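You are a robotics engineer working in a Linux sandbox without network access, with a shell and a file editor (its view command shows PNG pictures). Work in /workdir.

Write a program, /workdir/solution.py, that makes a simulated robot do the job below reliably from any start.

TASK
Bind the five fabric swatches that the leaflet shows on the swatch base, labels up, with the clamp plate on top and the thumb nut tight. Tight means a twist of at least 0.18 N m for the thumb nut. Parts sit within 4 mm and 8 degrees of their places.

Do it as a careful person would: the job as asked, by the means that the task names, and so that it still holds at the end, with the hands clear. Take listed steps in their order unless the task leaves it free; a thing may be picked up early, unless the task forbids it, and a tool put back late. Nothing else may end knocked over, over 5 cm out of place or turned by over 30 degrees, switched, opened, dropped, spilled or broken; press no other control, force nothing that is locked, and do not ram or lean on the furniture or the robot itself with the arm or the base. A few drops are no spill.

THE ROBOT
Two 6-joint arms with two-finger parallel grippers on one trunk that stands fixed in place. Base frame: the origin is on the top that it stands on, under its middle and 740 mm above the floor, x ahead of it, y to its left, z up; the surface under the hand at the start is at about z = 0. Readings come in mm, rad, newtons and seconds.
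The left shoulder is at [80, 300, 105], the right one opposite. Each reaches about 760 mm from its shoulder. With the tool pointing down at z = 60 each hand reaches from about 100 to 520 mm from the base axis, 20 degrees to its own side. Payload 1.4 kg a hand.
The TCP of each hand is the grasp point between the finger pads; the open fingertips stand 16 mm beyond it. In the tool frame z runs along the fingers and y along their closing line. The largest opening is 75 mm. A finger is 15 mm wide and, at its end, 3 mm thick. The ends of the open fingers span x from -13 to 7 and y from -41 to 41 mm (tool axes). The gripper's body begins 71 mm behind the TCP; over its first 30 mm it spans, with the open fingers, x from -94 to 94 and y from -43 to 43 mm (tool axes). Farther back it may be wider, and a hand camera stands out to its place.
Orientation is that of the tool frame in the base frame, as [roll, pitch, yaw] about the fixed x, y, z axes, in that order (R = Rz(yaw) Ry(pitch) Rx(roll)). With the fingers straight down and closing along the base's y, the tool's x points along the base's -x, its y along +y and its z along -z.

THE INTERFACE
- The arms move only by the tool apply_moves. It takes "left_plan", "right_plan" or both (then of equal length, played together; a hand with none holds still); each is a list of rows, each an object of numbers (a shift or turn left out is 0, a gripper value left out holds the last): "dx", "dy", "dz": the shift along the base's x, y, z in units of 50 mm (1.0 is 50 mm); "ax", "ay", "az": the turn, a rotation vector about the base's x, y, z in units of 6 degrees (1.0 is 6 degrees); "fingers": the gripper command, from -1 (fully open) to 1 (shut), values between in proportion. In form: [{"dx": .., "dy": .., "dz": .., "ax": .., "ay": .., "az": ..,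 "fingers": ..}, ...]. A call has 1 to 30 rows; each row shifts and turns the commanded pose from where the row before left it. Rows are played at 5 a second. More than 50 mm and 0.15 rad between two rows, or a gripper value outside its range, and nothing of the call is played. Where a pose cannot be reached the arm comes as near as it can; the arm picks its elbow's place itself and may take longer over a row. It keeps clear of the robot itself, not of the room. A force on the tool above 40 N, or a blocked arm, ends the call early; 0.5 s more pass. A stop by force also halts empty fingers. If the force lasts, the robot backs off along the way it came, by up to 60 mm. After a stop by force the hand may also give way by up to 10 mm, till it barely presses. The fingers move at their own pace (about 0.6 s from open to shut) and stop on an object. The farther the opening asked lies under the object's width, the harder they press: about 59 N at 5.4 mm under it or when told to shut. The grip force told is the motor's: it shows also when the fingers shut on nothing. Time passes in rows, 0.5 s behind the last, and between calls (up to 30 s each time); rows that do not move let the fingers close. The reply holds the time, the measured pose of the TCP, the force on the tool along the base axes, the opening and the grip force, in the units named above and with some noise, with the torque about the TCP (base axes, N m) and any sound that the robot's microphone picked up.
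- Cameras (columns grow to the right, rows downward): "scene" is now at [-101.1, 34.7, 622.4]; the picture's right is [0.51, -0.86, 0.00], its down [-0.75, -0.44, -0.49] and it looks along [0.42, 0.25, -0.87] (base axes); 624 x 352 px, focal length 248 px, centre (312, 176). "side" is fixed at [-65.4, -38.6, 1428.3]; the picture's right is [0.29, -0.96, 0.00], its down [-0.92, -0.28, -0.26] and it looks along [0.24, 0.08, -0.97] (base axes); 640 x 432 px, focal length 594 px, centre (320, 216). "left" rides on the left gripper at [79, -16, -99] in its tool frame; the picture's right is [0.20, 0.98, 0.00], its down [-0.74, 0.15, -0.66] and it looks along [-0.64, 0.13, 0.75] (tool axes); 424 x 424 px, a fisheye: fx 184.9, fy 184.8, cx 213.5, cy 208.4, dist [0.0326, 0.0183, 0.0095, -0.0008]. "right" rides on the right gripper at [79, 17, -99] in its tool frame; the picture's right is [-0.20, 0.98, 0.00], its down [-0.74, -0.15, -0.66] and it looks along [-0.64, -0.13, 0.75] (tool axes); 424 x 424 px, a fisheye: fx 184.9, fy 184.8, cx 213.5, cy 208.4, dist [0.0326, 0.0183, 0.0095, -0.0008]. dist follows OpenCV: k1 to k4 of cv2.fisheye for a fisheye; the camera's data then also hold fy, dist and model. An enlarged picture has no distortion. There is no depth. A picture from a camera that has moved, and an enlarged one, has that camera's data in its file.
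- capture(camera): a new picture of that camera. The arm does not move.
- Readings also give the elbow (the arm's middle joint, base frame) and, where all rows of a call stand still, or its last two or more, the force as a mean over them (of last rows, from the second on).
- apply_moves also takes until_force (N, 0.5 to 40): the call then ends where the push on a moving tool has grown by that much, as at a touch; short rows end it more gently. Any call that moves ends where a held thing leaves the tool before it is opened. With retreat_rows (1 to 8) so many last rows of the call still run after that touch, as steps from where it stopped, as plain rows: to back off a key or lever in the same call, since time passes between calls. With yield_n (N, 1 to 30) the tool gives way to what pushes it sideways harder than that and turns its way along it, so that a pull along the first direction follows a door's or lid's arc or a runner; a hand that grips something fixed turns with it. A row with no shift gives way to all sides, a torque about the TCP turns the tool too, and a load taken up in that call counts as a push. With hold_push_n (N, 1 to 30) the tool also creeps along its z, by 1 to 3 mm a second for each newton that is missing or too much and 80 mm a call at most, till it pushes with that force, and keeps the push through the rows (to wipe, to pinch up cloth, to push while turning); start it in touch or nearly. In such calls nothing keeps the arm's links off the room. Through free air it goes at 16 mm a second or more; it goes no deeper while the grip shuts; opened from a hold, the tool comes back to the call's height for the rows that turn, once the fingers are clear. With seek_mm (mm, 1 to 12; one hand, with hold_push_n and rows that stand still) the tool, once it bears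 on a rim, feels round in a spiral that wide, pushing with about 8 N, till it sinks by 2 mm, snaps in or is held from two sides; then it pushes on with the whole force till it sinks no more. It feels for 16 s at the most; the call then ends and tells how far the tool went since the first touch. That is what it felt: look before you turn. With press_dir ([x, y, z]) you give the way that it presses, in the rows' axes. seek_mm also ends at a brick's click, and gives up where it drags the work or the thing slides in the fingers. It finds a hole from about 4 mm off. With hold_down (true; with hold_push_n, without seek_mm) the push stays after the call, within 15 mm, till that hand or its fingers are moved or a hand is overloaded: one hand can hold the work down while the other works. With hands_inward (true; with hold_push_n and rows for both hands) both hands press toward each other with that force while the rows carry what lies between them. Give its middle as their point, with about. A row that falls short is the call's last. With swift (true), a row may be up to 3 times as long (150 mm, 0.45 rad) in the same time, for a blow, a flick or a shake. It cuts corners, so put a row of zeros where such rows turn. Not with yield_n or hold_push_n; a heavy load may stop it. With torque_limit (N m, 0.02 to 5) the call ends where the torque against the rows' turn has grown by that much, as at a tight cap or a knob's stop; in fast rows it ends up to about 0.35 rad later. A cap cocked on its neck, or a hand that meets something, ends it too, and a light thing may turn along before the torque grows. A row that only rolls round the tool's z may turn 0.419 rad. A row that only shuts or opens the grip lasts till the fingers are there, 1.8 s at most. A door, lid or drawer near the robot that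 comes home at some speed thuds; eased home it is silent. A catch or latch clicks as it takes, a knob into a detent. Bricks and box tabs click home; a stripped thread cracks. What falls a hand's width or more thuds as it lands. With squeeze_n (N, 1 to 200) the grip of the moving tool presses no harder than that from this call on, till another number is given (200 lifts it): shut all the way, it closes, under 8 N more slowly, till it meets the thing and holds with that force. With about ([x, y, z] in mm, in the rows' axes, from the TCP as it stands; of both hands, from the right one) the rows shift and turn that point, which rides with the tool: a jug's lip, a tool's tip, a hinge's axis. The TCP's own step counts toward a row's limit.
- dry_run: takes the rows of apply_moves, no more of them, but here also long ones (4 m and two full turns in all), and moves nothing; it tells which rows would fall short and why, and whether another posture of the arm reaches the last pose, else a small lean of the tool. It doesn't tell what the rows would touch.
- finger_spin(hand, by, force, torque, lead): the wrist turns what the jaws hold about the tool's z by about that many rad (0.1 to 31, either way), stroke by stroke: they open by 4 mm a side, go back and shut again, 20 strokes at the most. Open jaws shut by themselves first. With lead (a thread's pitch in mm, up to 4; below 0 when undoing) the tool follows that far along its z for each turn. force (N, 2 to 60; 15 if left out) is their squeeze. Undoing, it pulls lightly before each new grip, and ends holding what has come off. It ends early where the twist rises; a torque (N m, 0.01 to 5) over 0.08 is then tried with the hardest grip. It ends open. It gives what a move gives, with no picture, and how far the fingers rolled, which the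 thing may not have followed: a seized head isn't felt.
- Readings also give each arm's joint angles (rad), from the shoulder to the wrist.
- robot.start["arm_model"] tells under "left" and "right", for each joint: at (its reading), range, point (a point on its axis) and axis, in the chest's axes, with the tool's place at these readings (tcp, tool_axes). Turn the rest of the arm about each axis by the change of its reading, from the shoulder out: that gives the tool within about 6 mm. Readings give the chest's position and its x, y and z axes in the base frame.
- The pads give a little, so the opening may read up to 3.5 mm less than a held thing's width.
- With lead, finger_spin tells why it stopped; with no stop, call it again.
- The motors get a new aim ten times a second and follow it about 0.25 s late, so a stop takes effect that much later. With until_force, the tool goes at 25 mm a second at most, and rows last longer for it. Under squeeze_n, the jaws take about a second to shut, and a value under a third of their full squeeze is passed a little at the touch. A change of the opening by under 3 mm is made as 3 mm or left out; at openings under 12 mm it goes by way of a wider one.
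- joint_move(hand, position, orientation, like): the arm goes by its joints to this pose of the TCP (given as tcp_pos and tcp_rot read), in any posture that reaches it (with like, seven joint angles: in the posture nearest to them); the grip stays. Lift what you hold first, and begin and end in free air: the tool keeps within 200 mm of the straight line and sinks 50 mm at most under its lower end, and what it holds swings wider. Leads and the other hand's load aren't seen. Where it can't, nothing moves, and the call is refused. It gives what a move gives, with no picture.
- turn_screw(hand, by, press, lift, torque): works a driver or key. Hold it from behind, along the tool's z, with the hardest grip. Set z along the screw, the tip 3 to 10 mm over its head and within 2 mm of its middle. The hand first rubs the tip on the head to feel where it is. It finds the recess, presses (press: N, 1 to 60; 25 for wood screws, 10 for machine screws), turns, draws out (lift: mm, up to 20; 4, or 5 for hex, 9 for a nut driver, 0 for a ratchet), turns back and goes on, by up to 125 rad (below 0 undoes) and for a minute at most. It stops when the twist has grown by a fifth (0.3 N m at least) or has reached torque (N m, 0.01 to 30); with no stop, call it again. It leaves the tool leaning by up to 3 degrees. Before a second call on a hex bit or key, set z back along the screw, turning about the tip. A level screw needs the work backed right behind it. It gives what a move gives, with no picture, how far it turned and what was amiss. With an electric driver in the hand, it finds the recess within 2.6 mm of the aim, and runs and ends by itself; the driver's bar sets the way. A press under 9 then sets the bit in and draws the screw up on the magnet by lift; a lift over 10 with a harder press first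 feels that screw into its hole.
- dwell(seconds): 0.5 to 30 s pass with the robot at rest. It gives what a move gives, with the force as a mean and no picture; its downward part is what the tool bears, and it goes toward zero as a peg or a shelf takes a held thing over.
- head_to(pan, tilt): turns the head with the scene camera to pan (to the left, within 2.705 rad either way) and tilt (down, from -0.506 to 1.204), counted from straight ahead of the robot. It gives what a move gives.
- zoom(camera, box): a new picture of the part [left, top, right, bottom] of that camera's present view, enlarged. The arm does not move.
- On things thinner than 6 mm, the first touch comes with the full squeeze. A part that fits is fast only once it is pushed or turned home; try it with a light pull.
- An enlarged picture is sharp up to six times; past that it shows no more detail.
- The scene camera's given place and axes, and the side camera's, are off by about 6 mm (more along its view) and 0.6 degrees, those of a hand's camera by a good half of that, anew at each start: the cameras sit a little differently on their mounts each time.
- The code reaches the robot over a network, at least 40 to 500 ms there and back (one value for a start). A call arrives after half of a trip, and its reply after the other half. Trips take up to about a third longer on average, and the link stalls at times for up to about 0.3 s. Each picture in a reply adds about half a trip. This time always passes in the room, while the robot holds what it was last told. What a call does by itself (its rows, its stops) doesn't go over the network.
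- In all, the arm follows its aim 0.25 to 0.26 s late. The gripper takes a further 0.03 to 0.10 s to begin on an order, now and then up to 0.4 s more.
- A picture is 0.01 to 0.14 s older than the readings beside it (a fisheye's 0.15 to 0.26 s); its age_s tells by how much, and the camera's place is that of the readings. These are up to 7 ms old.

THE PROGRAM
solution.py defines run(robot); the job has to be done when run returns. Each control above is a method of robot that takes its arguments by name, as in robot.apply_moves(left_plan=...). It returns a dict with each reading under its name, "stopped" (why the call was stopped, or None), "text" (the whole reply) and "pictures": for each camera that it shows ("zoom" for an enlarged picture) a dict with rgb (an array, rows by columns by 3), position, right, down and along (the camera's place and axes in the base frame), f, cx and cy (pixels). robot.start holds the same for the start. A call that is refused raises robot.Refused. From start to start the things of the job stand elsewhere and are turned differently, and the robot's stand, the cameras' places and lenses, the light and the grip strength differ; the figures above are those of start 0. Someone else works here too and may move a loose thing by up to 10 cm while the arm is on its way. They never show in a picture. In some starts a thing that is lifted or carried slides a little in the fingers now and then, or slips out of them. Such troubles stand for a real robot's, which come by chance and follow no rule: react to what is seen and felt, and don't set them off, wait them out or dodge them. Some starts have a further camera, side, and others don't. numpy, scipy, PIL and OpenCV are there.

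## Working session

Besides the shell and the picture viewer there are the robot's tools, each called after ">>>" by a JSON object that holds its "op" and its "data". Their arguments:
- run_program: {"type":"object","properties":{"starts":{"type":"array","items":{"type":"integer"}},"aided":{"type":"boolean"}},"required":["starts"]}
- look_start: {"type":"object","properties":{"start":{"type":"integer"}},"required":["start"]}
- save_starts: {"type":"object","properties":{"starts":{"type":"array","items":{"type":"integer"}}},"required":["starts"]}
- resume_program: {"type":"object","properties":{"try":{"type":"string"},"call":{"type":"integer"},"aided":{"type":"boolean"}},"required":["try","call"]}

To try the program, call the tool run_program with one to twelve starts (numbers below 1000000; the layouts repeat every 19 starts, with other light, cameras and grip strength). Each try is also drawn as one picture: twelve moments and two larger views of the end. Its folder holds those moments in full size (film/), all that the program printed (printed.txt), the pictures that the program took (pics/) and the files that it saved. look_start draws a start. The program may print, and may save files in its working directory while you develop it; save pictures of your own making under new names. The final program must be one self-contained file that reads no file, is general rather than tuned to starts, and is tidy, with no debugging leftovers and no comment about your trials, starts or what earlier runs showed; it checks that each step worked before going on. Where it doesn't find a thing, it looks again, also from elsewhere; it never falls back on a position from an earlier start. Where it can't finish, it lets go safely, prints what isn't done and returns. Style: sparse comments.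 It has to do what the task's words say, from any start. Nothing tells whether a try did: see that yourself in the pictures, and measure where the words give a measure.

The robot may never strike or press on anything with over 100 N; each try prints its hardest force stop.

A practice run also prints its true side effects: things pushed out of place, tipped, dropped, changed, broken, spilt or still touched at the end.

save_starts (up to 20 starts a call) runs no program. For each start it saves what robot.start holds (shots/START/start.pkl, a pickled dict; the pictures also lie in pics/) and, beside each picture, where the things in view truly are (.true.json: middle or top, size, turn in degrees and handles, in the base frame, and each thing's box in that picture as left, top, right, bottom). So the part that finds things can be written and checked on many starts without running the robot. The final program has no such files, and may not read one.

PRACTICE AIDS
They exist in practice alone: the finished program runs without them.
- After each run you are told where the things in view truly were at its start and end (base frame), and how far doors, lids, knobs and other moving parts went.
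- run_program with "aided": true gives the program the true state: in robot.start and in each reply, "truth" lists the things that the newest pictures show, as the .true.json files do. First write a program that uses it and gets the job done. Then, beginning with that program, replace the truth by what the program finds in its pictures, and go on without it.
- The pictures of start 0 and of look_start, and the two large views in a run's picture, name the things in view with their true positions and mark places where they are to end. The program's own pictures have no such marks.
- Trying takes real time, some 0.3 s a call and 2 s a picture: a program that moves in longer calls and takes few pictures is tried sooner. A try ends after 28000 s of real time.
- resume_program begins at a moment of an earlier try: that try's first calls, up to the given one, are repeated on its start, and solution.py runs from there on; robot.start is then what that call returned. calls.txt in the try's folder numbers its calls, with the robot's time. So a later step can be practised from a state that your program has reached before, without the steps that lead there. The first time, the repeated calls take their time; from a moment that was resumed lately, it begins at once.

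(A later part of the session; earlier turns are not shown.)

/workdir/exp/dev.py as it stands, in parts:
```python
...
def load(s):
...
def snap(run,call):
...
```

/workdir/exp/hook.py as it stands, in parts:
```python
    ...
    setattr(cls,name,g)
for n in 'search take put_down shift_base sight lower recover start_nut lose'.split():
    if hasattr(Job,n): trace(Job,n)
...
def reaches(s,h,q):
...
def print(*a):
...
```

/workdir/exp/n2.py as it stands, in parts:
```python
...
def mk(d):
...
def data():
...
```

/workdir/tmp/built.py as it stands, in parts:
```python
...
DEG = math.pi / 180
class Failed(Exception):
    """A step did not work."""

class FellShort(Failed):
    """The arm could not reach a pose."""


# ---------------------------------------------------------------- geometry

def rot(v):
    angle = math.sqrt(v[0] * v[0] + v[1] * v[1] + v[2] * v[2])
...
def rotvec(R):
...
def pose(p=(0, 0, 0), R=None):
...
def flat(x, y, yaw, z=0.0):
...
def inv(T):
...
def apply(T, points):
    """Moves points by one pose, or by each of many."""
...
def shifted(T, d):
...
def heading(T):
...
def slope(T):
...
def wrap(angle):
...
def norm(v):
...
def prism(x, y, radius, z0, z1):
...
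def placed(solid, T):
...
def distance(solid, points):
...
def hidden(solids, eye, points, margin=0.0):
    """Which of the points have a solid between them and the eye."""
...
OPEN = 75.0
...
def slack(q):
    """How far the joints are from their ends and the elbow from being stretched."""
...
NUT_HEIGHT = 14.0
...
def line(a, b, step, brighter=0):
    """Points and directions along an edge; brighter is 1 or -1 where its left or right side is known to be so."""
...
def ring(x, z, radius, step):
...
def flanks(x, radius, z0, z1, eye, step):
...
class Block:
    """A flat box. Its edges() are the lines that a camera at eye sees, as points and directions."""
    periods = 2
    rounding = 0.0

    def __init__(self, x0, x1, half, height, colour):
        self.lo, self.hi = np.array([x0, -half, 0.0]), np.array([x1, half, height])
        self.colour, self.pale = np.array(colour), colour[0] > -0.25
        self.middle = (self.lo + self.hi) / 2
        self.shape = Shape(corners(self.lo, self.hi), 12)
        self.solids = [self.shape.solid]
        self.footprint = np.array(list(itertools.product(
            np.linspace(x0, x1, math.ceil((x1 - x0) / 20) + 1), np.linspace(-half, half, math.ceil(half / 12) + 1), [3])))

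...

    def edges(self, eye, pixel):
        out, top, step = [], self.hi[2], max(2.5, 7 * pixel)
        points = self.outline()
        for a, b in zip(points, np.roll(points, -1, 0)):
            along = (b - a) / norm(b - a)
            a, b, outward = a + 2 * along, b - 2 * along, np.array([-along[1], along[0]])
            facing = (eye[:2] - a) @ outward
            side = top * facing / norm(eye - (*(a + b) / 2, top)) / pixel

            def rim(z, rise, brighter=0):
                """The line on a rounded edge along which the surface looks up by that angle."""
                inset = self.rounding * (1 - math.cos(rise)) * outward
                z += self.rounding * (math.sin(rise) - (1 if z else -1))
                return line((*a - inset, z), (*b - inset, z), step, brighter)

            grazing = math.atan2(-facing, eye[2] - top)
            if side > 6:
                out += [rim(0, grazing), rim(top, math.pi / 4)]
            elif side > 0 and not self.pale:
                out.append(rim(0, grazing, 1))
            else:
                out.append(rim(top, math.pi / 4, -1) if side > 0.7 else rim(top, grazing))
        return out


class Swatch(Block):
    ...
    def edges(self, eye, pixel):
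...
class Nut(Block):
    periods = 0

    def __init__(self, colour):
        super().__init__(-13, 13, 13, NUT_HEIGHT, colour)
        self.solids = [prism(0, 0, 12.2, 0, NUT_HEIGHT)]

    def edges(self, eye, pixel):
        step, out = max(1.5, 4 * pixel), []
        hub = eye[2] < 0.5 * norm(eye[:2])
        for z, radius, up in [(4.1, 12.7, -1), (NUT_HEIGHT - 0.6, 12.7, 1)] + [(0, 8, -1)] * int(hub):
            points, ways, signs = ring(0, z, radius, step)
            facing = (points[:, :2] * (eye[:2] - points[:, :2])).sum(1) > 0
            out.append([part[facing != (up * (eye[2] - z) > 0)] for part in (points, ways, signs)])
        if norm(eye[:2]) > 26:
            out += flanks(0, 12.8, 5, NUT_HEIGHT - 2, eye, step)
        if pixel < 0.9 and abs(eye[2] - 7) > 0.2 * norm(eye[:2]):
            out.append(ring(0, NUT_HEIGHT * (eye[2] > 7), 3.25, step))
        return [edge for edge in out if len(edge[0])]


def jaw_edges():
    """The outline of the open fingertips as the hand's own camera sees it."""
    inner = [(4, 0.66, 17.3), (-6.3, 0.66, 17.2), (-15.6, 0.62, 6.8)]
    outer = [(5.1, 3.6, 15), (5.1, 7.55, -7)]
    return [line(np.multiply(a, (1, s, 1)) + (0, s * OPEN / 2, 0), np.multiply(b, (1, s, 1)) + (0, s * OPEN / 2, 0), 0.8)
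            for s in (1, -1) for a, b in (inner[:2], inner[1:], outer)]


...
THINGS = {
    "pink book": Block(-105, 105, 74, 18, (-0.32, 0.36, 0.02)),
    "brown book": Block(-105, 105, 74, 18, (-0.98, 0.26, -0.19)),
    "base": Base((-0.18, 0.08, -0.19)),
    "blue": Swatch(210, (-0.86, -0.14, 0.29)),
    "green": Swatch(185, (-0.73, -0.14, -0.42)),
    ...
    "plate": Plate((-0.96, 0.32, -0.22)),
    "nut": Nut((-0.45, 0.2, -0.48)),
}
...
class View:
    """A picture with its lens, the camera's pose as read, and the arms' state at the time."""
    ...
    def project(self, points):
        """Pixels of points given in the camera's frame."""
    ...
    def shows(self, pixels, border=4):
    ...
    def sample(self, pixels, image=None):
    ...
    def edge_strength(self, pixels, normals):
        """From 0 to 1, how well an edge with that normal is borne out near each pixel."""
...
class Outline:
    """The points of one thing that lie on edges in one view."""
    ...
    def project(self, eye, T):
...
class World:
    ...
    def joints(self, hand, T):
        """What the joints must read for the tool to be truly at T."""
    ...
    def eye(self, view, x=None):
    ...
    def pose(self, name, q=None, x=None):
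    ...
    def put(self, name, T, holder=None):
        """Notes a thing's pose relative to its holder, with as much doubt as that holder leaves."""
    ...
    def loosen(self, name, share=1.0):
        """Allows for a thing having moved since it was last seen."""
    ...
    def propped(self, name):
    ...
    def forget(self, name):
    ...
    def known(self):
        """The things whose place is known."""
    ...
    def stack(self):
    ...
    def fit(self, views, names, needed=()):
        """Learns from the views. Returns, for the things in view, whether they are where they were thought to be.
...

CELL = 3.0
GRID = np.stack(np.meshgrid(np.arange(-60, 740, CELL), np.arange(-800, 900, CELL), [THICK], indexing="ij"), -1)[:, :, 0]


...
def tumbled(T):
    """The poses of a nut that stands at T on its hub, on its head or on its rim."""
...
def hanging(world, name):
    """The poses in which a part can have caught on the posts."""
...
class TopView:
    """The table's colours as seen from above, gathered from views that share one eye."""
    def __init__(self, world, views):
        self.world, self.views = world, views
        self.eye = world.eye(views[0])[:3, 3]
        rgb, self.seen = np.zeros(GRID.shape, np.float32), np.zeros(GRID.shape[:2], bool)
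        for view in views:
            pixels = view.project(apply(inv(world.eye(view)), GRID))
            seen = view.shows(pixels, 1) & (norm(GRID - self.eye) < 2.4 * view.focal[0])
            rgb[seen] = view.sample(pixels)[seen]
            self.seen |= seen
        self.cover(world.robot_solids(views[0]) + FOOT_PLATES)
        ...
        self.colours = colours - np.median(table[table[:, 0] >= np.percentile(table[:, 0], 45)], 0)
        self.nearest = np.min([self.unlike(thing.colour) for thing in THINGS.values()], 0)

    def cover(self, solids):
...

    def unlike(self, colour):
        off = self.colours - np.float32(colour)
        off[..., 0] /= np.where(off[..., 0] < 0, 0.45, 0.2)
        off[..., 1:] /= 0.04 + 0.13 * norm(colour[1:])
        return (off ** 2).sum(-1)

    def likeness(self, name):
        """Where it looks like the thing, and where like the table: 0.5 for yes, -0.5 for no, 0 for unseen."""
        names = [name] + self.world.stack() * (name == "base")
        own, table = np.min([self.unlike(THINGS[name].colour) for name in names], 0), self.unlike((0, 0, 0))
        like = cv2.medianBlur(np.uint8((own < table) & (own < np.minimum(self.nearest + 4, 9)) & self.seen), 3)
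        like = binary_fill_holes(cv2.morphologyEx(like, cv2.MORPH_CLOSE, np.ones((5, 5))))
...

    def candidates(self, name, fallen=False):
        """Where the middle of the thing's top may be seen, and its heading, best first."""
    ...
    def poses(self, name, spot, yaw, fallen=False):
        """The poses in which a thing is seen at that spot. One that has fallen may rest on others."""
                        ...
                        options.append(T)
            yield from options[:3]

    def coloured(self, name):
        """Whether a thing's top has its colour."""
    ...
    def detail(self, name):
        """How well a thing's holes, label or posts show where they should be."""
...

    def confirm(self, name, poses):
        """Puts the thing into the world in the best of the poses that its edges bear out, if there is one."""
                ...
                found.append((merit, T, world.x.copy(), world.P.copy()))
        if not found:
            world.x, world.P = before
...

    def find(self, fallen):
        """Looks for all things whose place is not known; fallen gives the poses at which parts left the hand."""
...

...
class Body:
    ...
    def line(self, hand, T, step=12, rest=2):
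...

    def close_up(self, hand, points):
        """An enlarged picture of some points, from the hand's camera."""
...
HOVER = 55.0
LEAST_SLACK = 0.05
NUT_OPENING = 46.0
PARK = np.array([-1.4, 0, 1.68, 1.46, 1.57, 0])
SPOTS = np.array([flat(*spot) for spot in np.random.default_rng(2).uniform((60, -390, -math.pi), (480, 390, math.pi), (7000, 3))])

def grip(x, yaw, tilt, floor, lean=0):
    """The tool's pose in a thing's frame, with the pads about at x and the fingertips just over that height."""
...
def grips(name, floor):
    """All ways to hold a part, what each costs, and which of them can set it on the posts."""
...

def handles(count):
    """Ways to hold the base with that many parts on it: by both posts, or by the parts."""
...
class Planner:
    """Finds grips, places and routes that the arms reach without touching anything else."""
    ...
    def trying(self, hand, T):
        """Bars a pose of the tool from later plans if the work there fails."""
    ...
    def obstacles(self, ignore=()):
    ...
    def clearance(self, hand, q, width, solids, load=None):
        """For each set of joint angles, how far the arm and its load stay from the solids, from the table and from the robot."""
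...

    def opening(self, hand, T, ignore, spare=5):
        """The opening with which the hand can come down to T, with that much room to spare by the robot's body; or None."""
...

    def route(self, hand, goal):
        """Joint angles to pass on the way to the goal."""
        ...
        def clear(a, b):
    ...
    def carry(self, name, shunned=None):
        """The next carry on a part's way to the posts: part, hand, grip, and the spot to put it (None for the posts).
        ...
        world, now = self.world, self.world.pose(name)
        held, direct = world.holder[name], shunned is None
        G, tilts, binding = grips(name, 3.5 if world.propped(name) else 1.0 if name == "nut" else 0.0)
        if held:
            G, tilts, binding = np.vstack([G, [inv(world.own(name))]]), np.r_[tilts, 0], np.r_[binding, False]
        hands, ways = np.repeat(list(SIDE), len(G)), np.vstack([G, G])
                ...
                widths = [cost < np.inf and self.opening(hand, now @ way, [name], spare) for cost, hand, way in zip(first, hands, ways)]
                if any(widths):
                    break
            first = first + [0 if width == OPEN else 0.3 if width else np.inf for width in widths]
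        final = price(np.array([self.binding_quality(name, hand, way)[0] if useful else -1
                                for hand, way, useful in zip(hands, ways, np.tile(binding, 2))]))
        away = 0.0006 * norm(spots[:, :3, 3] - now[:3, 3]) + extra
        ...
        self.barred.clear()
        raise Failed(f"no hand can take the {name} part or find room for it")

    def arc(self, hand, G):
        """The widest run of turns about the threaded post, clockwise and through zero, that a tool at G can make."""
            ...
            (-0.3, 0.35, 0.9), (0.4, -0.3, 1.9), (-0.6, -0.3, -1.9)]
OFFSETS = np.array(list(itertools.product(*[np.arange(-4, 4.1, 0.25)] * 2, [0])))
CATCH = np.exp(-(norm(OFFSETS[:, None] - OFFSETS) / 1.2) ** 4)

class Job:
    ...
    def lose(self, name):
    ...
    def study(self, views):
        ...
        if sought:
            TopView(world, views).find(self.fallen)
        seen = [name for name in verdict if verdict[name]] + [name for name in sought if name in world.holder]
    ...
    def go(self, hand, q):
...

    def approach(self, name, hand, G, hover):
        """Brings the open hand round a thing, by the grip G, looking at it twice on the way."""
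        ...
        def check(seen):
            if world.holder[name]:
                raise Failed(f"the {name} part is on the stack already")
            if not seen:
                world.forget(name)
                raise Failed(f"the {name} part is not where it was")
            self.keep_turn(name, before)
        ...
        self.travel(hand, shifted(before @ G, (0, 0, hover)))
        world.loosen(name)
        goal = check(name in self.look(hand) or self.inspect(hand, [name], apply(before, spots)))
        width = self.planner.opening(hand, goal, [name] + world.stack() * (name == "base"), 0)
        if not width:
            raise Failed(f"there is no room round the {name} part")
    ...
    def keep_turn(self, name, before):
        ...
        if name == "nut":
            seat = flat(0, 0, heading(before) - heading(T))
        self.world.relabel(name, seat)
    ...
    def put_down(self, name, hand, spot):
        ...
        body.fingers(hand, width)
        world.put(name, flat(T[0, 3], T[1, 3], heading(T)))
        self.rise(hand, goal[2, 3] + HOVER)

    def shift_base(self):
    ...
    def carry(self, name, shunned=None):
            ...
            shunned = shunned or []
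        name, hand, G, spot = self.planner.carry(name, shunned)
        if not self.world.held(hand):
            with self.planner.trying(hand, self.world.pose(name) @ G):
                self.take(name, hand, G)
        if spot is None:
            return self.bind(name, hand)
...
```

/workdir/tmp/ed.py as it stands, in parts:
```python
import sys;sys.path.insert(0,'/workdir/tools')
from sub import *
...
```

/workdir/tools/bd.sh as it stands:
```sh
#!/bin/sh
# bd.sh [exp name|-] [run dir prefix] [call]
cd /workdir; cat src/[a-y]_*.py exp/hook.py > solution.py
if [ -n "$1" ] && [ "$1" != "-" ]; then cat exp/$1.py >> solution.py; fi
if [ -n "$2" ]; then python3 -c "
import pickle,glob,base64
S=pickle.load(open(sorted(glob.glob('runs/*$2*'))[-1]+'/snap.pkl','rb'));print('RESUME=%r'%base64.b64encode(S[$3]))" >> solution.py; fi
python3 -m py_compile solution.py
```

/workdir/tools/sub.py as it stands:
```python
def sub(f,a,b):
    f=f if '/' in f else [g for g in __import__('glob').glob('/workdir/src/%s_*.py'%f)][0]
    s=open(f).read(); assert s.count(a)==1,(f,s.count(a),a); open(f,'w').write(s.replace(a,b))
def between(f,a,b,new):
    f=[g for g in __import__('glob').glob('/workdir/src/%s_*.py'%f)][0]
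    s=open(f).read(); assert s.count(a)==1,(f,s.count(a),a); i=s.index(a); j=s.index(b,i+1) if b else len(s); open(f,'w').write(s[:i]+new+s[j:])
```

View /workdir/tmp/a.png

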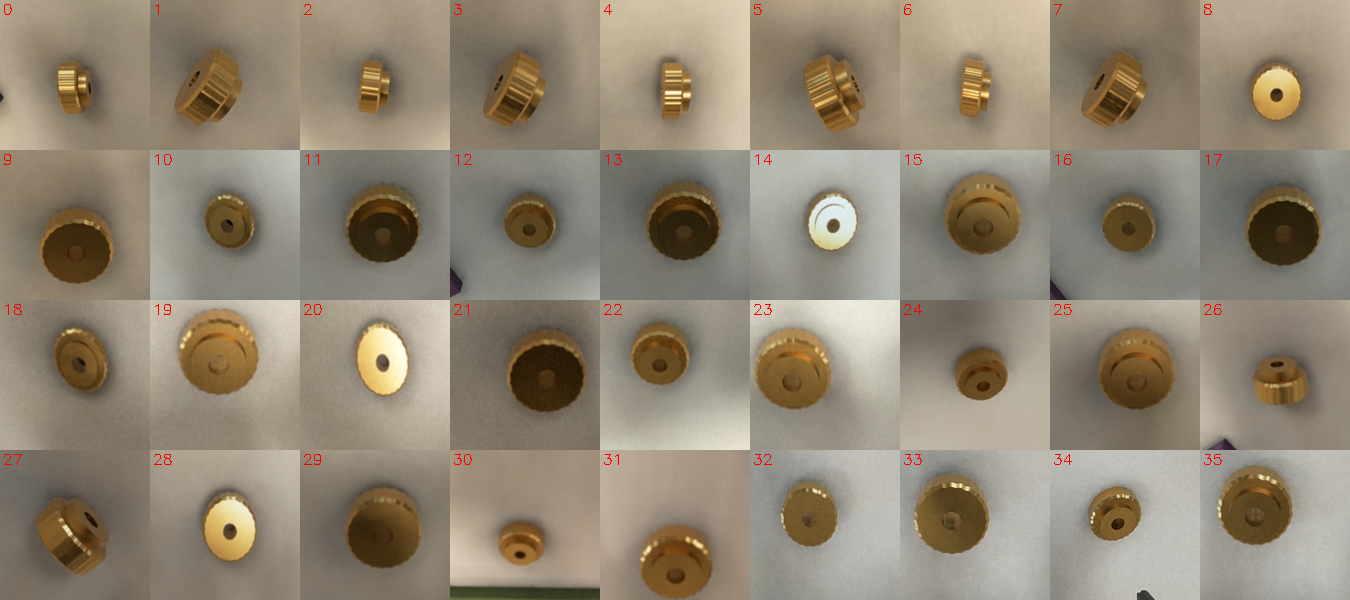

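```bash
cd /workdir; python3 - <<'E'
import sys;sys.path.insert(0,'/workdir/tools')
from sub import *
between('b','''    def edges(self, eye, pixel):
        step, out = max(1.5, 4 * pixel), []''','def jaw_edges','''    def edges(self, eye, pixel):
        step, rise = max(1.5, 4 * pixel), (eye[2] - 7) / norm(eye[:2])
        arcs = [(4.1, 12.7, eye[2] > 4), (NUT_HEIGHT - 0.6, 12.7, eye[2] < 14)] + [(0, 8, True)] * int(rise < 0.5)
        out = flanks(0, 12.8, 5, NUT_HEIGHT - 2, eye, step) if norm(eye[:2]) > 26 else []
        for z, radius, near in arcs + [(0, 8, False), (4, 8, True)] * int(rise < -0.2):
            points, ways, signs = ring(0, z, radius, step)
            shown = ((points[:, :2] * (eye[:2] - points[:, :2])).sum(1) > 0) == near
            out += [(points[shown], ways[shown], signs[shown])] * int(shown.any())
        return out + [ring(0, NUT_HEIGHT * (rise > 0), 3.25, step)] * int(pixel < 0.9 and abs(rise) > 0.2)


''')
E
cd exp; cat > n1.py <<'E'
from n2 import *
INV={10,11,12,13,14,15,18,19,22,23,24,25,30,31,34,35};R=[]
for i,(t,W,v,z) in enumerate(data()):
    tv=TopView(W,[v]);c=list(tv.candidates('nut',True));tv.views=[z]
    T0=next(tv.poses('nut',c[0][0],0)) if c and norm(c[0][0][:2]-t['centre'][:2])<30 else flat(*t['centre'][:2],0)
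    res=[];x0,P0=W.x.copy(),W.P.copy()
    for k,T in enumerate(tumbled(T0)):
        W.x,W.P=x0.copy(),P0.copy();W.put('nut',T);ok=W.fit([z],['nut'],['nut']).get('nut')
        if ok: res.append((k,inv(W.eye(z))@W.pose('nut'),W.pose('nut')))
    R.append((i,'inv' if i in INV else 'rim' if t['centre'][2]>10 else 'up',t,{k:x for k,x in z.__dict__.items() if k not in('smooth','tensor')},res))
pickle.dump(R,open('../tmp/nutfits.pkl','wb'))
E
OMP_NUM_THREADS=1 python3 n1.py; cat > n3.py <<'E'
from n2 import *
R=pickle.load(open('../tmp/nutfits.pkl','rb'));ims=[]
def m1(z,C):
    o=Outline(z,'nut',THINGS['nut'].edges(inv(C)[:3,3],.3));px,n=o.project(np.eye(4),C);return (z.edge_strength(px,n)-.15).sum()
def regions(z,C):
    e=inv(C)[:3,3];lab=np.zeros(z.rgb.shape[:2],np.uint8)
    def fill(k,*rings): cv2.fillConvexPoly(lab,cv2.convexHull((z.project(apply(C,np.vstack([ring(0,h,r,1)[0] for h,r in rings])))*8).astype(np.int32)),k,shift=3)
    if e[2]>4: fill(3,(0,8),(4,8))
    fill(1,(4.2,12.8),(13.6,12.8))
    if e[2]>14: fill(2,(14,11.8));fill(4,(14,3.2))
    if e[2]<4:
        fill(2,(4,11.8));fill(3,(0,8),(4,8))
        if e[2]<0: fill(2,(0,7.8));fill(4,(0,3.2))
    return lab
def m2(z,C,c):
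    lab=regions(z,C);u,v=np.meshgrid(np.arange(z.size[0]),np.arange(z.size[1]));w=np.hypot(u-c[0],v-c[1])<c[2];col=np.log(z.smooth[w]+8);l=lab[w];s=0
    for k in np.unique(l):
        x=col[l==k];s-=len(x)*np.linalg.slogdet(np.cov(x.T,bias=True)+1e-4*np.eye(3))[1] if len(x)>3 else -len(x)*20
    return s/len(l)*100
for i,lab,t,z,res in R:
    z=mk(z);out=[]
    if not res: print(i,'none');continue
    C=np.median([r[1]@(0,0,8,1) for r in res],0)[:3];c=(*z.project(C),20*z.focal[0]/C[2])
    for m in (m1,lambda z,C:m2(z,C,c)):
        sc=[]
        for k,C,T in res:
            a=math.degrees(math.atan2(T[1,2],T[0,2]));sc.append((m(z,C),'up' if k==0 else 'inv' if k==1 else 'rim',a,C))
        sc.sort(key=lambda s:-s[0]);b=sc[0];o=next((s for s in sc if s[1]!=b[1] or b[1]=='rim' and abs(wrap((s[2]-b[2])*DEG))>.6),(-99,'-'))
        out.append('%s %-3s %5.0f by %5.1f over %-3s'%('  ' if b[1]==lab else 'XX',b[1],b[2]*(b[1]=='rim'),b[0]-o[0],o[1]))
    print(i,lab,t['yaw']*(lab=='rim'),'\t',' | '.join(out))
E
OMP_NUM_THREADS=1 python3 n3.py
```

```text
0 rim 61.0 	    rim   -30 by   4.5 over inv |    rim   -30 by  76.9 over inv
1 rim 61.0 	    rim   -30 by   5.8 over rim |    rim   -28 by 123.5 over rim
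2 rim 51.0 	    rim    63 by   3.0 over inv |    rim   -41 by  22.1 over inv
3 rim 51.0 	    rim   -39 by  15.3 over rim |    rim   -39 by 288.1 over rim
4 rim 60.0 	    rim    58 by   0.1 over inv |    rim   -27 by 147.6 over rim
5 rim 60.0 	    rim   -31 by   6.2 over rim |    rim   -30 by  58.4 over rim
6 rim 50.0 	 XX inv     0 by   0.7 over rim |    rim   -39 by  68.1 over up 
7 rim 50.0 	    rim   -39 by   7.2 over rim |    rim   -42 by 130.2 over rim
8 up 0.0 	    up     -0 by   3.8 over inv |    up     -0 by  58.6 over inv
9 up 0.0 	    up      0 by  14.8 over rim |    up      0 by 379.0 over rim
10 inv -0.0 	    inv    -0 by   5.2 over up  |    inv    -0 by   8.8 over up 
11 inv -0.0 	    inv     0 by   5.7 over up  | XX up      0 by  31.5 over inv
12 inv -0.0 	    inv     0 by   2.6 over up  | XX up      0 by  10.5 over inv
13 inv -0.0 	    inv     0 by   6.1 over up  | XX up      0 by  40.7 over inv
14 inv -0.0 	    inv     0 by  21.6 over rim |    inv     0 by 148.3 over rim
15 inv -0.0 	    inv     0 by   9.2 over up  |    inv     0 by   8.2 over up 
16 up -0.0 	    up      0 by  15.4 over rim |    up      0 by 364.2 over rim
17 up -0.0 	    up      0 by  18.0 over rim |    up      0 by 415.8 over rim
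18 inv -0.0 	    inv    -0 by   8.9 over rim |    inv    -0 by 188.9 over rim
19 inv -0.0 	    inv    -0 by   8.3 over up  |    inv    -0 by  30.3 over up 
20 up 0.0 	    up     -0 by   7.3 over inv |    up     -0 by  23.7 over inv
21 up 0.0 	    up      0 by  14.8 over rim |    up      0 by 377.6 over rim
22 inv -0.0 	    inv     0 by   3.2 over up  | XX up      0 by  12.9 over inv
23 inv -0.0 	    inv     0 by   5.1 over up  | XX up      0 by   0.9 over inv
24 inv -0.0 	    inv     0 by   9.4 over rim |    inv     0 by  38.3 over up 
25 inv -0.0 	    inv     0 by   6.6 over up  |    inv     0 by  18.7 over up 
26 rim -30.0 	    rim    61 by   7.4 over inv |    rim    61 by  67.9 over inv
27 rim -30.0 	    rim    61 by   8.0 over rim |    rim    59 by  32.9 over rim
28 up 0.0 	    up      0 by   3.6 over inv |    up      0 by  38.5 over inv
29 up 0.0 	    up      0 by   9.2 over rim |    up      0 by 266.4 over rim
30 inv 0.0 	    inv    -0 by  13.1 over rim |    inv    -0 by  27.8 over up 
31 inv 0.0 	    inv    -0 by   4.2 over up  |    inv    -0 by  10.4 over up 
32 up -0.0 	    up      0 by  11.3 over rim |    up      0 by 292.8 over rim
33 up -0.0 	    up      0 by   6.6 over inv |    up      0 by  35.2 over inv
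34 inv 0.0 	    inv    -0 by   7.7 over rim |    inv    -0 by  38.1 over up 
35 inv 0.0 	    inv    -0 by   4.9 over up  | XX up      0 by  12.1 over inv
```

```bash
cd /workdir/exp; cat > n3.py <<'E'
from n2 import *
R=pickle.load(open('../tmp/nutfits.pkl','rb'));ims=[]
SOL=[prism(0,0,12.2,4,14),prism(0,0,7.8,0,4)]
def m1(z,C):
    o=Outline(z,'nut',THINGS['nut'].edges(inv(C)[:3,3],.3));px,n=o.project(np.eye(4),C);return (z.edge_strength(px,n)-.15).sum()
def m3(z,C):
    c=apply(C,(0,0,8));pts=1.3*(c+np.array(list(itertools.product(*[np.arange(-20,20.1,.8)]*2,[0]))))
    rgb=np.log(z.sample(z.project(pts))+8);return np.corrcoef(hidden([placed(s,C) for s in SOL],np.zeros(3),pts),rgb[:,0]-rgb[:,2])[0,1]
for i,lab,t,z,res in R:
    z=mk(z);out=[]
    for m in (lambda z,C:100*m3(z,C),lambda z,C:m1(z,C)+40*m3(z,C),lambda z,C:m1(z,C)+80*m3(z,C)):
        sc=[]
        for k,C,T in res:
            a=math.degrees(math.atan2(T[1,2],T[0,2]));sc.append((m(z,C),'up' if k==0 else 'inv' if k==1 else 'rim',a,C))
        sc.sort(key=lambda s:-s[0]);b=sc[0];o=next((s for s in sc if s[1]!=b[1] or b[1]=='rim' and abs(wrap((s[2]-b[2])*DEG))>.6),(-99,'-'))
        out.append('%s %-3s %5.0f by %5.1f over %-3s'%('  ' if b[1]==lab else 'XX',b[1],b[2]*(b[1]=='rim'),b[0]-o[0],o[1]))
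    print('%2d %3s'%(i,lab),'%.2f'%m3(z,b[3]),' | '.join(out))
E
OMP_NUM_THREADS=1 python3 n3.py
```

```text
 0 rim 0.90    rim   -30 by   5.5 over rim |    rim   -30 by  10.6 over inv |    rim   -30 by  14.5 over rim
 1 rim 0.92    rim   -28 by   3.4 over rim |    rim   -28 by   8.8 over rim |    rim   -28 by  10.2 over rim
 2 rim 0.94    rim   -38 by   9.7 over rim |    rim   -43 by   8.5 over rim |    rim   -38 by  13.9 over rim
 3 rim 0.91    rim   -39 by  18.6 over rim |    rim   -39 by  22.8 over rim |    rim   -39 by  30.2 over rim
 4 rim 0.89    rim   -31 by  17.5 over rim |    rim   -31 by   4.8 over inv |    rim   -31 by  14.4 over rim
 5 rim 0.92    rim   -31 by   3.9 over rim |    rim   -31 by  13.9 over rim |    rim   -31 by  17.1 over rim
 6 rim 0.93    rim   -41 by  16.1 over rim |    rim   -39 by   3.4 over inv |    rim   -39 by  12.1 over inv
 7 rim 0.91    rim   -39 by   2.8 over rim |    rim   -39 by   8.4 over rim |    rim   -39 by   9.5 over rim
 8  up 0.86    up     -0 by   0.0 over rim |    up     -0 by   5.1 over inv |    up     -0 by   6.4 over inv
 9  up 0.96    up      0 by  22.0 over rim |    up      0 by  23.7 over rim |    up      0 by  32.5 over rim
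10 inv 0.93 XX up      0 by   0.1 over inv |    inv    -0 by   5.1 over up  |    inv    -0 by   5.1 over up 
11 inv 0.92    inv     0 by   1.0 over up  |    inv     0 by   6.1 over up  |    inv     0 by   6.5 over up 
12 inv 0.93    inv     0 by   0.0 over up  |    inv     0 by   2.7 over up  |    inv     0 by   2.7 over up 
13 inv 0.92    inv     0 by   1.1 over up  |    inv     0 by   6.6 over up  |    inv     0 by   7.0 over up 
14 inv 0.12 XX rim  -178 by   6.6 over rim |    inv     0 by  23.7 over rim |    inv     0 by  21.6 over rim
15 inv 0.93 XX up     -0 by   1.0 over inv |    inv     0 by   8.8 over up  |    inv     0 by   8.4 over up 
16  up 0.95    up      0 by  23.4 over rim |    up      0 by  25.3 over rim |    up      0 by  35.1 over rim
17  up 0.96    up      0 by  24.6 over rim |    up      0 by  27.9 over rim |    up      0 by  37.7 over rim
18 inv 0.92    inv    -0 by   5.4 over rim |    inv    -0 by  11.2 over rim |    inv    -0 by  13.4 over rim
19 inv 0.94 XX up     -0 by   0.4 over inv |    inv    -0 by   8.1 over up  |    inv    -0 by   8.0 over up 
20  up 0.60 XX rim   179 by   2.3 over rim |    up     -0 by   9.6 over rim |    up     -0 by   2.2 over rim
21  up 0.95    up      0 by  22.5 over rim |    up      0 by  24.4 over rim |    up      0 by  33.4 over rim
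22 inv 0.93    inv     0 by   0.5 over up  |    inv     0 by   3.4 over up  |    inv     0 by   3.6 over up 
23 inv 0.94    inv     0 by   0.3 over up  |    inv     0 by   5.2 over up  |    inv     0 by   5.3 over up 
24 inv 0.91 XX up     -0 by   0.0 over inv |    inv     0 by   9.6 over rim |    inv     0 by   9.8 over rim
25 inv 0.93 XX up     -0 by   0.9 over inv |    inv     0 by   6.2 over up  |    inv     0 by   5.9 over up 
26 rim 0.93    rim    61 by   2.7 over rim |    rim    61 by   9.8 over rim |    rim    61 by  11.1 over rim
27 rim 0.92    rim    61 by   3.4 over rim |    rim    61 by   9.4 over rim |    rim    61 by  10.8 over rim
28  up 0.77 XX rim  -152 by   4.7 over up  |    up      0 by   6.1 over inv |    up      0 by   8.5 over inv
29  up 0.96    up      0 by  12.6 over rim |    up      0 by  14.3 over rim |    up      0 by  19.4 over rim
30 inv 0.91 XX up      0 by   0.2 over inv |    inv    -0 by  13.3 over rim |    inv    -0 by  13.6 over rim
31 inv 0.93    inv    -0 by   0.8 over up  |    inv    -0 by   4.5 over up  |    inv    -0 by   4.8 over up 
32  up 0.96    up      0 by   6.1 over rim |    up      0 by  13.8 over rim |    up      0 by  16.2 over rim
33  up 0.96    up      0 by   0.1 over inv |    up      0 by   6.7 over inv |    up      0 by   6.7 over inv
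34 inv 0.93    inv    -0 by   0.6 over up  |    inv    -0 by   8.1 over rim |    inv    -0 by   8.4 over rim
35 inv 0.94    inv    -0 by   0.5 over up  |    inv    -0 by   5.1 over up  |    inv    -0 by   5.3 over up 
```

```bash
cd /workdir; cat > tmp/ed.py <<'E'
import sys;sys.path.insert(0,'/workdir/tools')
from sub import *
# things
sub('b','''    periods = 2
    rounding = 0.0
''','''    periods = 2
    rounding = 0.0
    gloss = 1.0
''')
sub('b','''    periods = 0

''','''    periods = 0
    gloss = 1.7

''')
sub('b','''        self.solids = [prism(0, 0, 12.2, 0, NUT_HEIGHT)]
''','''        self.solids = [prism(0, 0, 12.2, 0, NUT_HEIGHT)]
        self.head, self.hub = prism(0, 0, 12.2, 4, NUT_HEIGHT), prism(0, 0, 7.8, 0, 4)
''')
sub('b','Nut((-0.45, 0.2, -0.48))','Nut((-0.65, 0.21, -0.49))')
# finding
sub('d','''[self.unlike(thing.colour) for thing''','''[self.unlike(thing.colour, thing.gloss) for thing''')
sub('d','''    def unlike(self, colour):
        off = self.colours - np.float32(colour)
        off[..., 0] /= np.where(off[..., 0] < 0, 0.45, 0.2)
''','''    def unlike(self, colour, gloss=1.0):
        off = self.colours - np.float32(colour)
        off[..., 0] /= np.where(off[..., 0] < 0, 0.45, 0.2) * gloss
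''')
sub('d','''        names = [name] + self.world.stack() * (name == "base")
        own, table = np.min([self.unlike(THINGS[name].colour) for name in names], 0), self.unlike((0, 0, 0))
''','''        things = [THINGS[part] for part in [name] + self.world.stack() * (name == "base")]
        own, table = np.min([self.unlike(thing.colour, thing.gloss) for thing in things], 0), self.unlike((0, 0, 0))
''')
sub('d','''            yield from options[:3]
''','''            for T in options[:3]:
                yield from tumbled(T) if fallen and name == "nut" else [T]
''')
between('d','''    def confirm(self''','''        if not found:''','''    def nut_likeness(self):
        """How well the nut's pose agrees with the edges and with the patch of brass that are seen."""
        nut, T, total = THINGS["nut"], self.world.pose("nut"), 0
        for view in self.views:
            eye = self.world.eye(view)
            relative = inv(eye) @ T
            middle = apply(relative, nut.middle)
            if view.shows(view.project(middle)):
                pixels, normals = Outline(view, "nut", nut.edges(inv(relative)[:3, 3], 0.3)).project(eye, T)
                behind = 1.3 * (middle + 5 * OFFSETS)
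                red, _, blue = np.log(view.sample(view.project(behind)) + 8).T
                covered = hidden([placed(solid, relative) for solid in (nut.head, nut.hub)], np.zeros(3), behind)
                total += (view.edge_strength(pixels, normals) - 0.15).sum() + 55 * np.corrcoef(covered, red - blue)[0, 1]
        return total

    def confirm(self, name, poses):
        """Puts the thing into the world in the best of the poses that its edges bear out, if there is one."""
        world, found, poses = self.world, [], list(poses)
        before, riders = (world.x, world.P), world.stack() * (name == "base")
        for T in poses:
            world.x, world.P = before[0].copy(), before[1].copy()
            world.put(name, T)
            verdict = world.fit(self.views, [name] + riders, [name])
            if verdict.get(name) and (name == "nut" or not world.propped(name) or self.coloured(name)):
                merit = 0 if len(poses) == 1 else self.nut_likeness() if name == "nut" else self.detail(name)
                found.append((merit + 100 * sum(verdict.values()), T, world.x.copy(), world.P.copy()))
''')
between('d','''    def find(self, fallen)''',None,'''    def find(self, fallen, enlarge):
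        """Looks for all things whose place is not known.

        fallen gives the poses at which parts left the hand; enlarge takes a close-up of some points.
        """
        world, whole = self.world, self.seen.copy()
        self.cover([solid for name in world.known() for solid in world.solids(name)])
        for name in THINGS:
            if name not in world.holder and name not in fallen:
                any(self.confirm(name, self.poses(name, *candidate)) for candidate in self.candidates(name))
        self.seen = whole
        for name, T in fallen.items():
            if name in world.holder or "base" not in world.holder:
                continue
            if norm((T - world.pose("base"))[:2, 3]) < 45 and self.confirm(name, hanging(world, name)):
                continue
            for spot, yaw in self.candidates(name, True):
                judge = TopView(world, [enlarge([spot])]) if name == "nut" else self
                if judge.confirm(name, self.poses(name, spot, yaw, True)):
                    break
''')
sub('g','''OFFSETS = np.array(list(itertools.product(*[np.arange(-4, 4.1, 0.25)] * 2, [0])))
''','')
sub('d','''CELL = 3.0
''','''CELL = 3.0
OFFSETS = np.array(list(itertools.product(*[np.arange(-4, 4.1, 0.25)] * 2, [0])))
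''')
sub('g','''.find(self.fallen)''','''.find(self.fallen, lambda points: self.body.close_up(views[0].camera, points))''')
between('e','''    def close_up(''',None,'''    def close_up(self, camera, points):
        """An enlarged picture of some points."""
        view = View(camera, self.whole[camera], self.world.q, self.world.width)
        view.q = dict(self.world.q)
        pixels = np.clip(view.project(apply(inv(self.world.eye(view)), points)), 0, view.size)
        half = np.clip(np.ptp(pixels, axis=0).max() / 2 + 8, 65 if camera in SIDE else 45, 120)
        middle = np.clip((pixels.max(0) + pixels.min(0)) / 2, half, view.size - half)
        return self.view(camera, [*middle - half, *middle + half])
''')
# planner
sub('a','''class FellShort(Failed):
    """The arm could not reach a pose."""
''','''class FellShort(Failed):
    """The arm could not reach a pose."""


class HemmedIn(Failed):
    """No hand can get round a part."""
''')
sub('f','''NUT_OPENING = 46.0
''','''NUT_OPENING = 46.0
PUSH_OPENING = 20.0
''')
sub('f','''def handles(''','''def pushes(name):
    """Poses of the tool, in a part's frame, with the fingertips just behind one of its ends, and the way that they push."""
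    for turn in np.arange(0, 360, 30 if name == "nut" else 180) * DEG:
        end = -THINGS[name].hi[0] if math.cos(turn) < 0 else THINGS[name].lo[0]
        for yaw, tilt in ((math.pi, 0), (math.pi, -15), (math.pi, 12), (0, 33), (0, 24), (math.pi, -30)):
            yield flat(0, 0, turn) @ grip(end - 18, yaw, tilt, 3.5), flat(0, 0, turn)[:3, 0]


def handles(''')
between('f','''    def opening(self''','''    def route(''','''    def opening(self, hand, T, ignore, spare=5, width=None):
        """The opening with which the hand can come down to T, with that much room to spare by the robot's body; or None."""
        if any(hand == other and norm(T[:3, 3] - B[:3, 3]) < 12 and norm(rotvec(T @ inv(B))) < 0.15 for other, B in self.barred):
            return None
        stops = [(0, 0, z) for z in (HOVER, 25, 10, 0)] + [spare * np.array([x, y, -0.5]) for x, y in ((1, 0), (0, 1), (-1, 0), (0, -1))]
        q, solids = self.world.joints(hand, np.array([shifted(T, stop) for stop in stops])), self.obstacles(ignore)
        if slack(q).min() > 0:
            narrow = NUT_OPENING if "nut" in ignore else 50 if "base" in ignore and len(ignore) < 3 else 65
            for width, margin in [(width, 2)] if width else [(OPEN, 4), (narrow, 2)]:
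                gap, height, own = np.min(self.clearance(hand, q[:4], width, solids), 1)
                if gap > margin and height > -1:
                    return width if own > 30 or own > -36 and self.reaches(hand, q) else None
        return None

''')
sub('f','''        held, direct = world.holder[name], shunned is None
''','''        held, direct = world.holder[name], shunned is None
        if name == "nut" and world.own(name)[2, 2] * (-1 if held else 1) < math.cos(41 * DEG):
            return name, *self.roll(shunned or [])
''')
sub('f','''                if any(widths):
                    break
''','''                if any(widths):
                    break
            else:
                raise HemmedIn(name)
''')
sub('f','''    def arc(self''','''    def roll(self, shunned):
        """A carry that tips the nut toward standing on its hub: hand, grip and the pose in which to let it go."""
        world, now = self.world, self.world.pose("nut")
        held, (x, y, z) = world.holder["nut"], apply(now, (0, 0, 9))
        if held:
            takes = [(held, inv(world.own("nut")))]
        else:
            on_rim = slope(now) < 140 * DEG
            yaws = math.atan2(now[1, 2], now[0, 2]) + np.arange(0, 360, 180 if on_rim else 20) * DEG
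            takes = [(hand, inv(now) @ shifted(grip(0, yaw, tilt, z - (8 if on_rim else 4)), (x, y, 0)))
                     for hand in SIDE for yaw in yaws for tilt in (42, -33, 30, -22, 12, 0)]
        options = []
        for (hand, G), tilt in itertools.product(takes, (44, -33, 0)):
            T, ease = grip(0, 0, tilt, 0) @ inv(G), 0.1 if held else self.ease(hand, now @ G)
            angle = slope(T) / DEG
            if ease > 0 and (angle < 32 or 80 < angle < 108 or angle > 170):
                low = np.min(apply(T, np.vstack([ring(0, 0, 8, 2)[0], ring(0, 4, 13, 2)[0], ring(0, NUT_HEIGHT, 13, 2)[0]]))[:, 2])
                options.append((angle - 40 * ease, hand, G, shifted(T, (0, 0, max(-low, 0.5)))))
        spots, costs, _ = self.spots("nut", shunned)
        costs += 0.002 * norm(spots[:, :3, 3] - now[:3, 3]) + self.random.uniform(0, 0.3, len(costs))
        for _, hand, G, T in sorted(options, key=lambda option: option[0]):
            if held or self.opening(hand, now @ G, ["nut"], 3):
                ease = self.ease(hand, spots @ T @ G)
                for j in np.argsort(np.where(ease > 0, costs - 2.5 * ease, np.inf))[:30]:
                    if costs[j] < np.inf and self.opening(hand, spots[j] @ T @ G, ["nut"]):
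                        return hand, G, spots[j] @ T
        raise Failed("there is no room to turn the nut over") if held else HemmedIn("nut")

    def push(self, name):
        """How to push a part to where a hand can get round it: the hand, its pose in the part's frame, and its shift."""
        world, now, thing = self.world, self.world.pose(name), THINGS[name]
        solids, spots = self.obstacles([name]), apply(now, thing.footprint)
        if slope(now) > 41 * DEG:
            x, y, z = apply(now, thing.middle)
            now = flat(x, y, 0, max(z - 13, 0))
        ways = now @ grips(name, 3.5)[0]
        for length, (G, way) in itertools.product((30, 55, 85, 125), pushes(name)):
            shift = now[:3, :3] @ way * (length, length, 0)
            gaps = np.array([[distance(solid, spots + t * shift).min() for solid in solids] for t in np.linspace(0, 1, 7)])
            if (gaps < np.minimum(gaps[0] - 4, 5)).any() or abs(spots + shift)[:, 1].max() > 520 or (spots + shift)[:, 0].min() < 0:
                continue
            stops = [shifted(now @ G, t * (shift + 10 * shift / length)) for t in np.linspace(0, 1, 5)]
            for hand in SIDE:
                if all(self.opening(hand, T, [name], 0, PUSH_OPENING) for T in stops) and any(
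                        self.ease(other, T) > 0 and self.opening(other, T, [name]) for T in shifted(ways, shift) for other in SIDE):
                    return hand, inv(world.pose(name)) @ stops[0], (stops[-1] - stops[0])[:3, 3]
        self.barred.clear()
        raise Failed(f"no hand can take the {name} part or push it free")

    def arc(self''')
sub('f','''f"no hand can take the {name} part or find room for it"''','''f"there is no place for the {name} part"''')
# job
sub('g','''    def approach(self, name, hand, G, hover):''','''    def approach(self, name, hand, G, hover, width=None):''')
sub('g','''            if world.holder[name]:
                raise Failed(f"the {name} part is on the stack already")
            if not seen:
                world.forget(name)
                raise''','''            if world.holder.get(name):
                raise Failed(f"the {name} part is on the stack already")
            if not seen:
                if name == "nut":
                    self.fallen[name] = before
                world.forget(name)
                raise''')
sub('g','''        world.loosen(name)
        goal = check(name in''','''        world.loosen(name)
        if name == "nut" and name in self.fallen:
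            world.forget(name)
        goal = check(name in''')
sub('g','''world.stack() * (name == "base"), 0)''','''world.stack() * (name == "base"), 0, width)''')
sub('g','''heading(before) - heading(T))''','''heading(inv(T) @ before))''')
sub('g','''        world.put(name, flat(T[0, 3], T[1, 3], heading(T)))
        self.rise(hand, goal[2, 3] + HOVER)
''','''        if slope(spot) > DEG:
            self.lose(name)
        else:
            world.put(name, flat(T[0, 3], T[1, 3], heading(T)))
        self.rise(hand, goal[2, 3] + HOVER)

    def push(self, name):
        """Pushes a part along with the fingertips."""
        world, body = self.world, self.body
        try:
            hand, G, shift = self.planner.push(name)
        except Failed:
            self.lose(name)
            raise
        with self.planner.trying(hand, world.pose(name) @ G):
            self.approach(name, hand, G, HOVER, PUSH_OPENING)
            start = world.pose(name) @ G
            self.lose(name)
            for share in (1, 1 - 8 / norm(shift)):
                body.line(hand, shifted(start, share * shift), 4)
        self.rise(hand, start[2, 3] + HOVER)
''')
sub('g','''        name, hand, G, spot = self.planner.carry(name, shunned)
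''','''        try:
            name, hand, G, spot = self.planner.carry(name, shunned)
        except HemmedIn as part:
            return self.push(str(part))
''')
E
python3 tmp/ed.py; sed -i "s/'search take put_down/'search push take put_down/" exp/hook.py; tools/bd.sh - 037_start65 387; ls exp
```

```text
O1.txt
P1.txt
P2a.txt
P2b.txt
cal1.py
cal2.py
cal3.py
cal4.py
cal5.py
d1.py
d2.py
d3.py
d4.py
d5.py
dev.py
drag1.py
drop1.py
e1.py
e2.py
e2b.py
e3.py
hook.py
lib0.py
m1.py
n1.py
n2.py
n3.py
n4.py
off.py
p1.py
p2.py
p3.py
t1.py
t10.py
t11.py
t12.py
t13.py
t14.py
t15.py
t16.py
t17.py
t2.py
t3.py
t4.py
t5.py
t6.py
t7.py
t8.py
t9.py
w1.py
w2.py
w3.py
w4.py
w5.py
x0.py
x1.py
x2.py
x3.py
x4.py
x5.py
x6.py
```

```bash
cd /workdir/exp; cat > p2.py <<'E'
from dev import *
W=snap('037_start65',387);P=Planner(W,lambda h,q:True);t=time.time()
try: print(P.carry('brown'))
except Failed as e: print(repr(e))
h,G,s=P.push('brown');print(h,G,s,time.time()-t)
E
OMP_NUM_THREADS=1 python3 p2.py
```

```text
HemmedIn('brown')
left [[  0.84  -0.    -0.54 138.99]
 [ -0.    -1.     0.    -0.  ]
 [ -0.54   0.    -0.84  20.75]
 [  0.     0.     0.     1.  ]] [39.35  7.05  0.  ] 1.0181407928466797
```

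```bash
cd /workdir; python3 - <<'E'
import sys;sys.path.insert(0,'/workdir/tools')
from sub import *
sub('f','''self.opening(other, T, [name]) for T in shifted(ways, shift) for other in SIDE):''','''self.opening(other, T, [name], 5, OPEN)
                        for T in shifted(ways, shift) for other in SIDE):''')
E
cd exp; OMP_NUM_THREADS=1 python3 p2.py; cd ..; tools/bd.sh - 037_start65 387
```

```text
HemmedIn('brown')
right [[  0.98  -0.    -0.21 -35.71]
 [ -0.    -1.     0.     0.  ]
 [ -0.21   0.    -0.98  21.27]
 [  0.     0.     0.     1.  ]] [-39.35  -7.05   0.  ] 0.9681541919708252
```

>>> {"op": "resume_program", "data": {"try": "037_start65", "call": 387}}

```text
start 65: the program ran to its end; ended at 1178 s after 723 calls; force stops 0; side effects: none; picture: runs/042_start65/film.png
truly, at the start (base frame, mm): swatch base middle [359.0, 145.0, 44.0], turned -80.0 degrees; blue swatch middle [332.0, -166.0, 5.0], turned -94.0 degrees; green swatch middle [292.0, 272.0, 5.0], turned 94.0 degrees; orange swatch middle [255.0, 356.0, 5.0], turned -91.0 degrees; brown swatch middle [315.0, 6.0, 5.0], turned -91.0 degrees; cream swatch middle [413.0, 371.0, 5.0], turned 84.0 degrees; clamp plate middle [278.0, -265.0, 5.0], turned 138.0 degrees; thumb nut middle [108.0, -155.0, 7.0], turned -58.0 degrees; pink catalogue middle [354.0, -405.0, 9.0], turned -93.0 degrees; leaflet middle [616.0, 153.0, 133.0], turned -88.0 degrees; purple swatch middle [304.0, -70.0, 5.0], turned 90.0 degrees; grey swatch middle [304.0, 550.0, 5.0], turned 90.0 degrees; brown catalogue middle [364.0, 705.0, 9.0], turned -86.0 degrees
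truly, at the end (base frame, mm): swatch base middle [318.0, 143.0, 44.0], turned -79.0 degrees; blue swatch middle [325.0, 144.0, 23.0], turned -79.0 degrees; green swatch middle [337.0, 147.0, 33.0], turned -79.0 degrees; orange swatch middle [350.0, 150.0, 43.0], turned -79.0 degrees; brown swatch middle [361.0, 152.0, 53.0], turned -79.0 degrees; cream swatch middle [373.0, 154.0, 63.0], turned -79.0 degrees; clamp plate middle [394.0, 157.0, 73.0], turned -78.0 degrees; thumb nut middle [408.0, 160.0, 85.0], turned -76.0 degrees; grey swatch middle [304.0, 550.0, 5.0], turned 90.0 degrees; pink catalogue middle [354.0, -405.0, 9.0], turned -93.0 degrees; brown catalogue middle [364.0, 705.0, 9.0], turned -86.0 degrees
Trying again: no hand can take the brown part or push it free.
Trying again: no hand can take the brown part or push it free.
Done: the swatches are bound and the nut is tight.
END 7 calls 1110 pecks 8 1 real 1004 MB 219
```

```bash
cd /workdir; head -60 runs/042_start65/events.txt | cut -c1-190
```

```text
 387  326.1 == step
 387  326.1 push brown
 392  343.1   study right bas ora bro cre | lost brown book propped brown (386.2,97.5,28.1|-169.1) slope 26
 394  344.8   inspect ['brown'] True
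 400  351.1  round [-0.18  0.22 -0.63] F [-4.7, -3.4, 0.9] trim [ 2.11  2.21 -0.32]
 400  351.1  lose brown
 403  357.6 == step
 403  357.6 search
 405  359.3  study right ora pur cre bas bro | lost brown book propped brown (364.4,92.2,9.9|-167.9) slope 23
 405  359.3 == step
 405  359.3 push brown
 406  359.3  dry ++++++++
 413  359.3  lose brown
 413  359.3  FAIL no hand can take the brown part or push it free
 413  359.3 recover
 415  365.9 == step
 415  365.9 search
 417  367.1  study right ora pur cre bas bro | lost brown book propped brown (365.1,92.8,10.0|-167.8) slope 25
 417  367.1 == step
 417  367.1 push brown
 418  367.1  dry ++++++++
 425  367.1  lose brown
 425  367.1  FAIL no hand can take the brown part or push it free
 425  367.1 recover
 426  372.1 == step
 426  372.1 search
 427  372.1  study right ora pur cre bas bro | lost brown book propped brown (365.8,92.9,10.1|-167.9) slope 25
 427  372.1 == step
 427  372.1 push brown
 428  372.1  dry ++++++++
 435  372.1  lose brown
 435  372.1  FAIL no hand can take the brown part or push it free
 435  372.1 recover
 436  377.5 == step
 436  377.5 search
 437  377.5  study right ora pur cre bas bro | lost brown book propped brown (366.4,93.1,10.2|-167.9) slope 26
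 437  377.5 == step
 437  377.5 push brown
 438  377.5  dry ++++++++
 445  377.5  lose brown
 445  377.5  FAIL no hand can take the brown part or push it free
 445  377.5 recover
 446  382.7 == step
 446  382.7 search
 447  382.7  study right ora pur cre bas bro | lost brown book propped brown (367.0,93.3,10.1|-167.9) slope 26
 447  382.7 == step
 447  382.7 push brown
 448  382.7  dry ++++++++
 455  382.7  lose brown
 455  382.7  FAIL no hand can take the brown part or push it free
 455  382.7 recover
 456  387.8 == step
 456  387.8 search
 457  387.8  study right ora pur cre bas bro | lost brown book propped brown (368.2,93.6,9.9|-168.0) slope 23
 457  387.8 == step
 457  387.8 push brown
 458  387.8  dry ++++++++
 465  387.8  lose brown
 465  387.8  FAIL no hand can take the brown part or push it free
 465  387.8 recover
```

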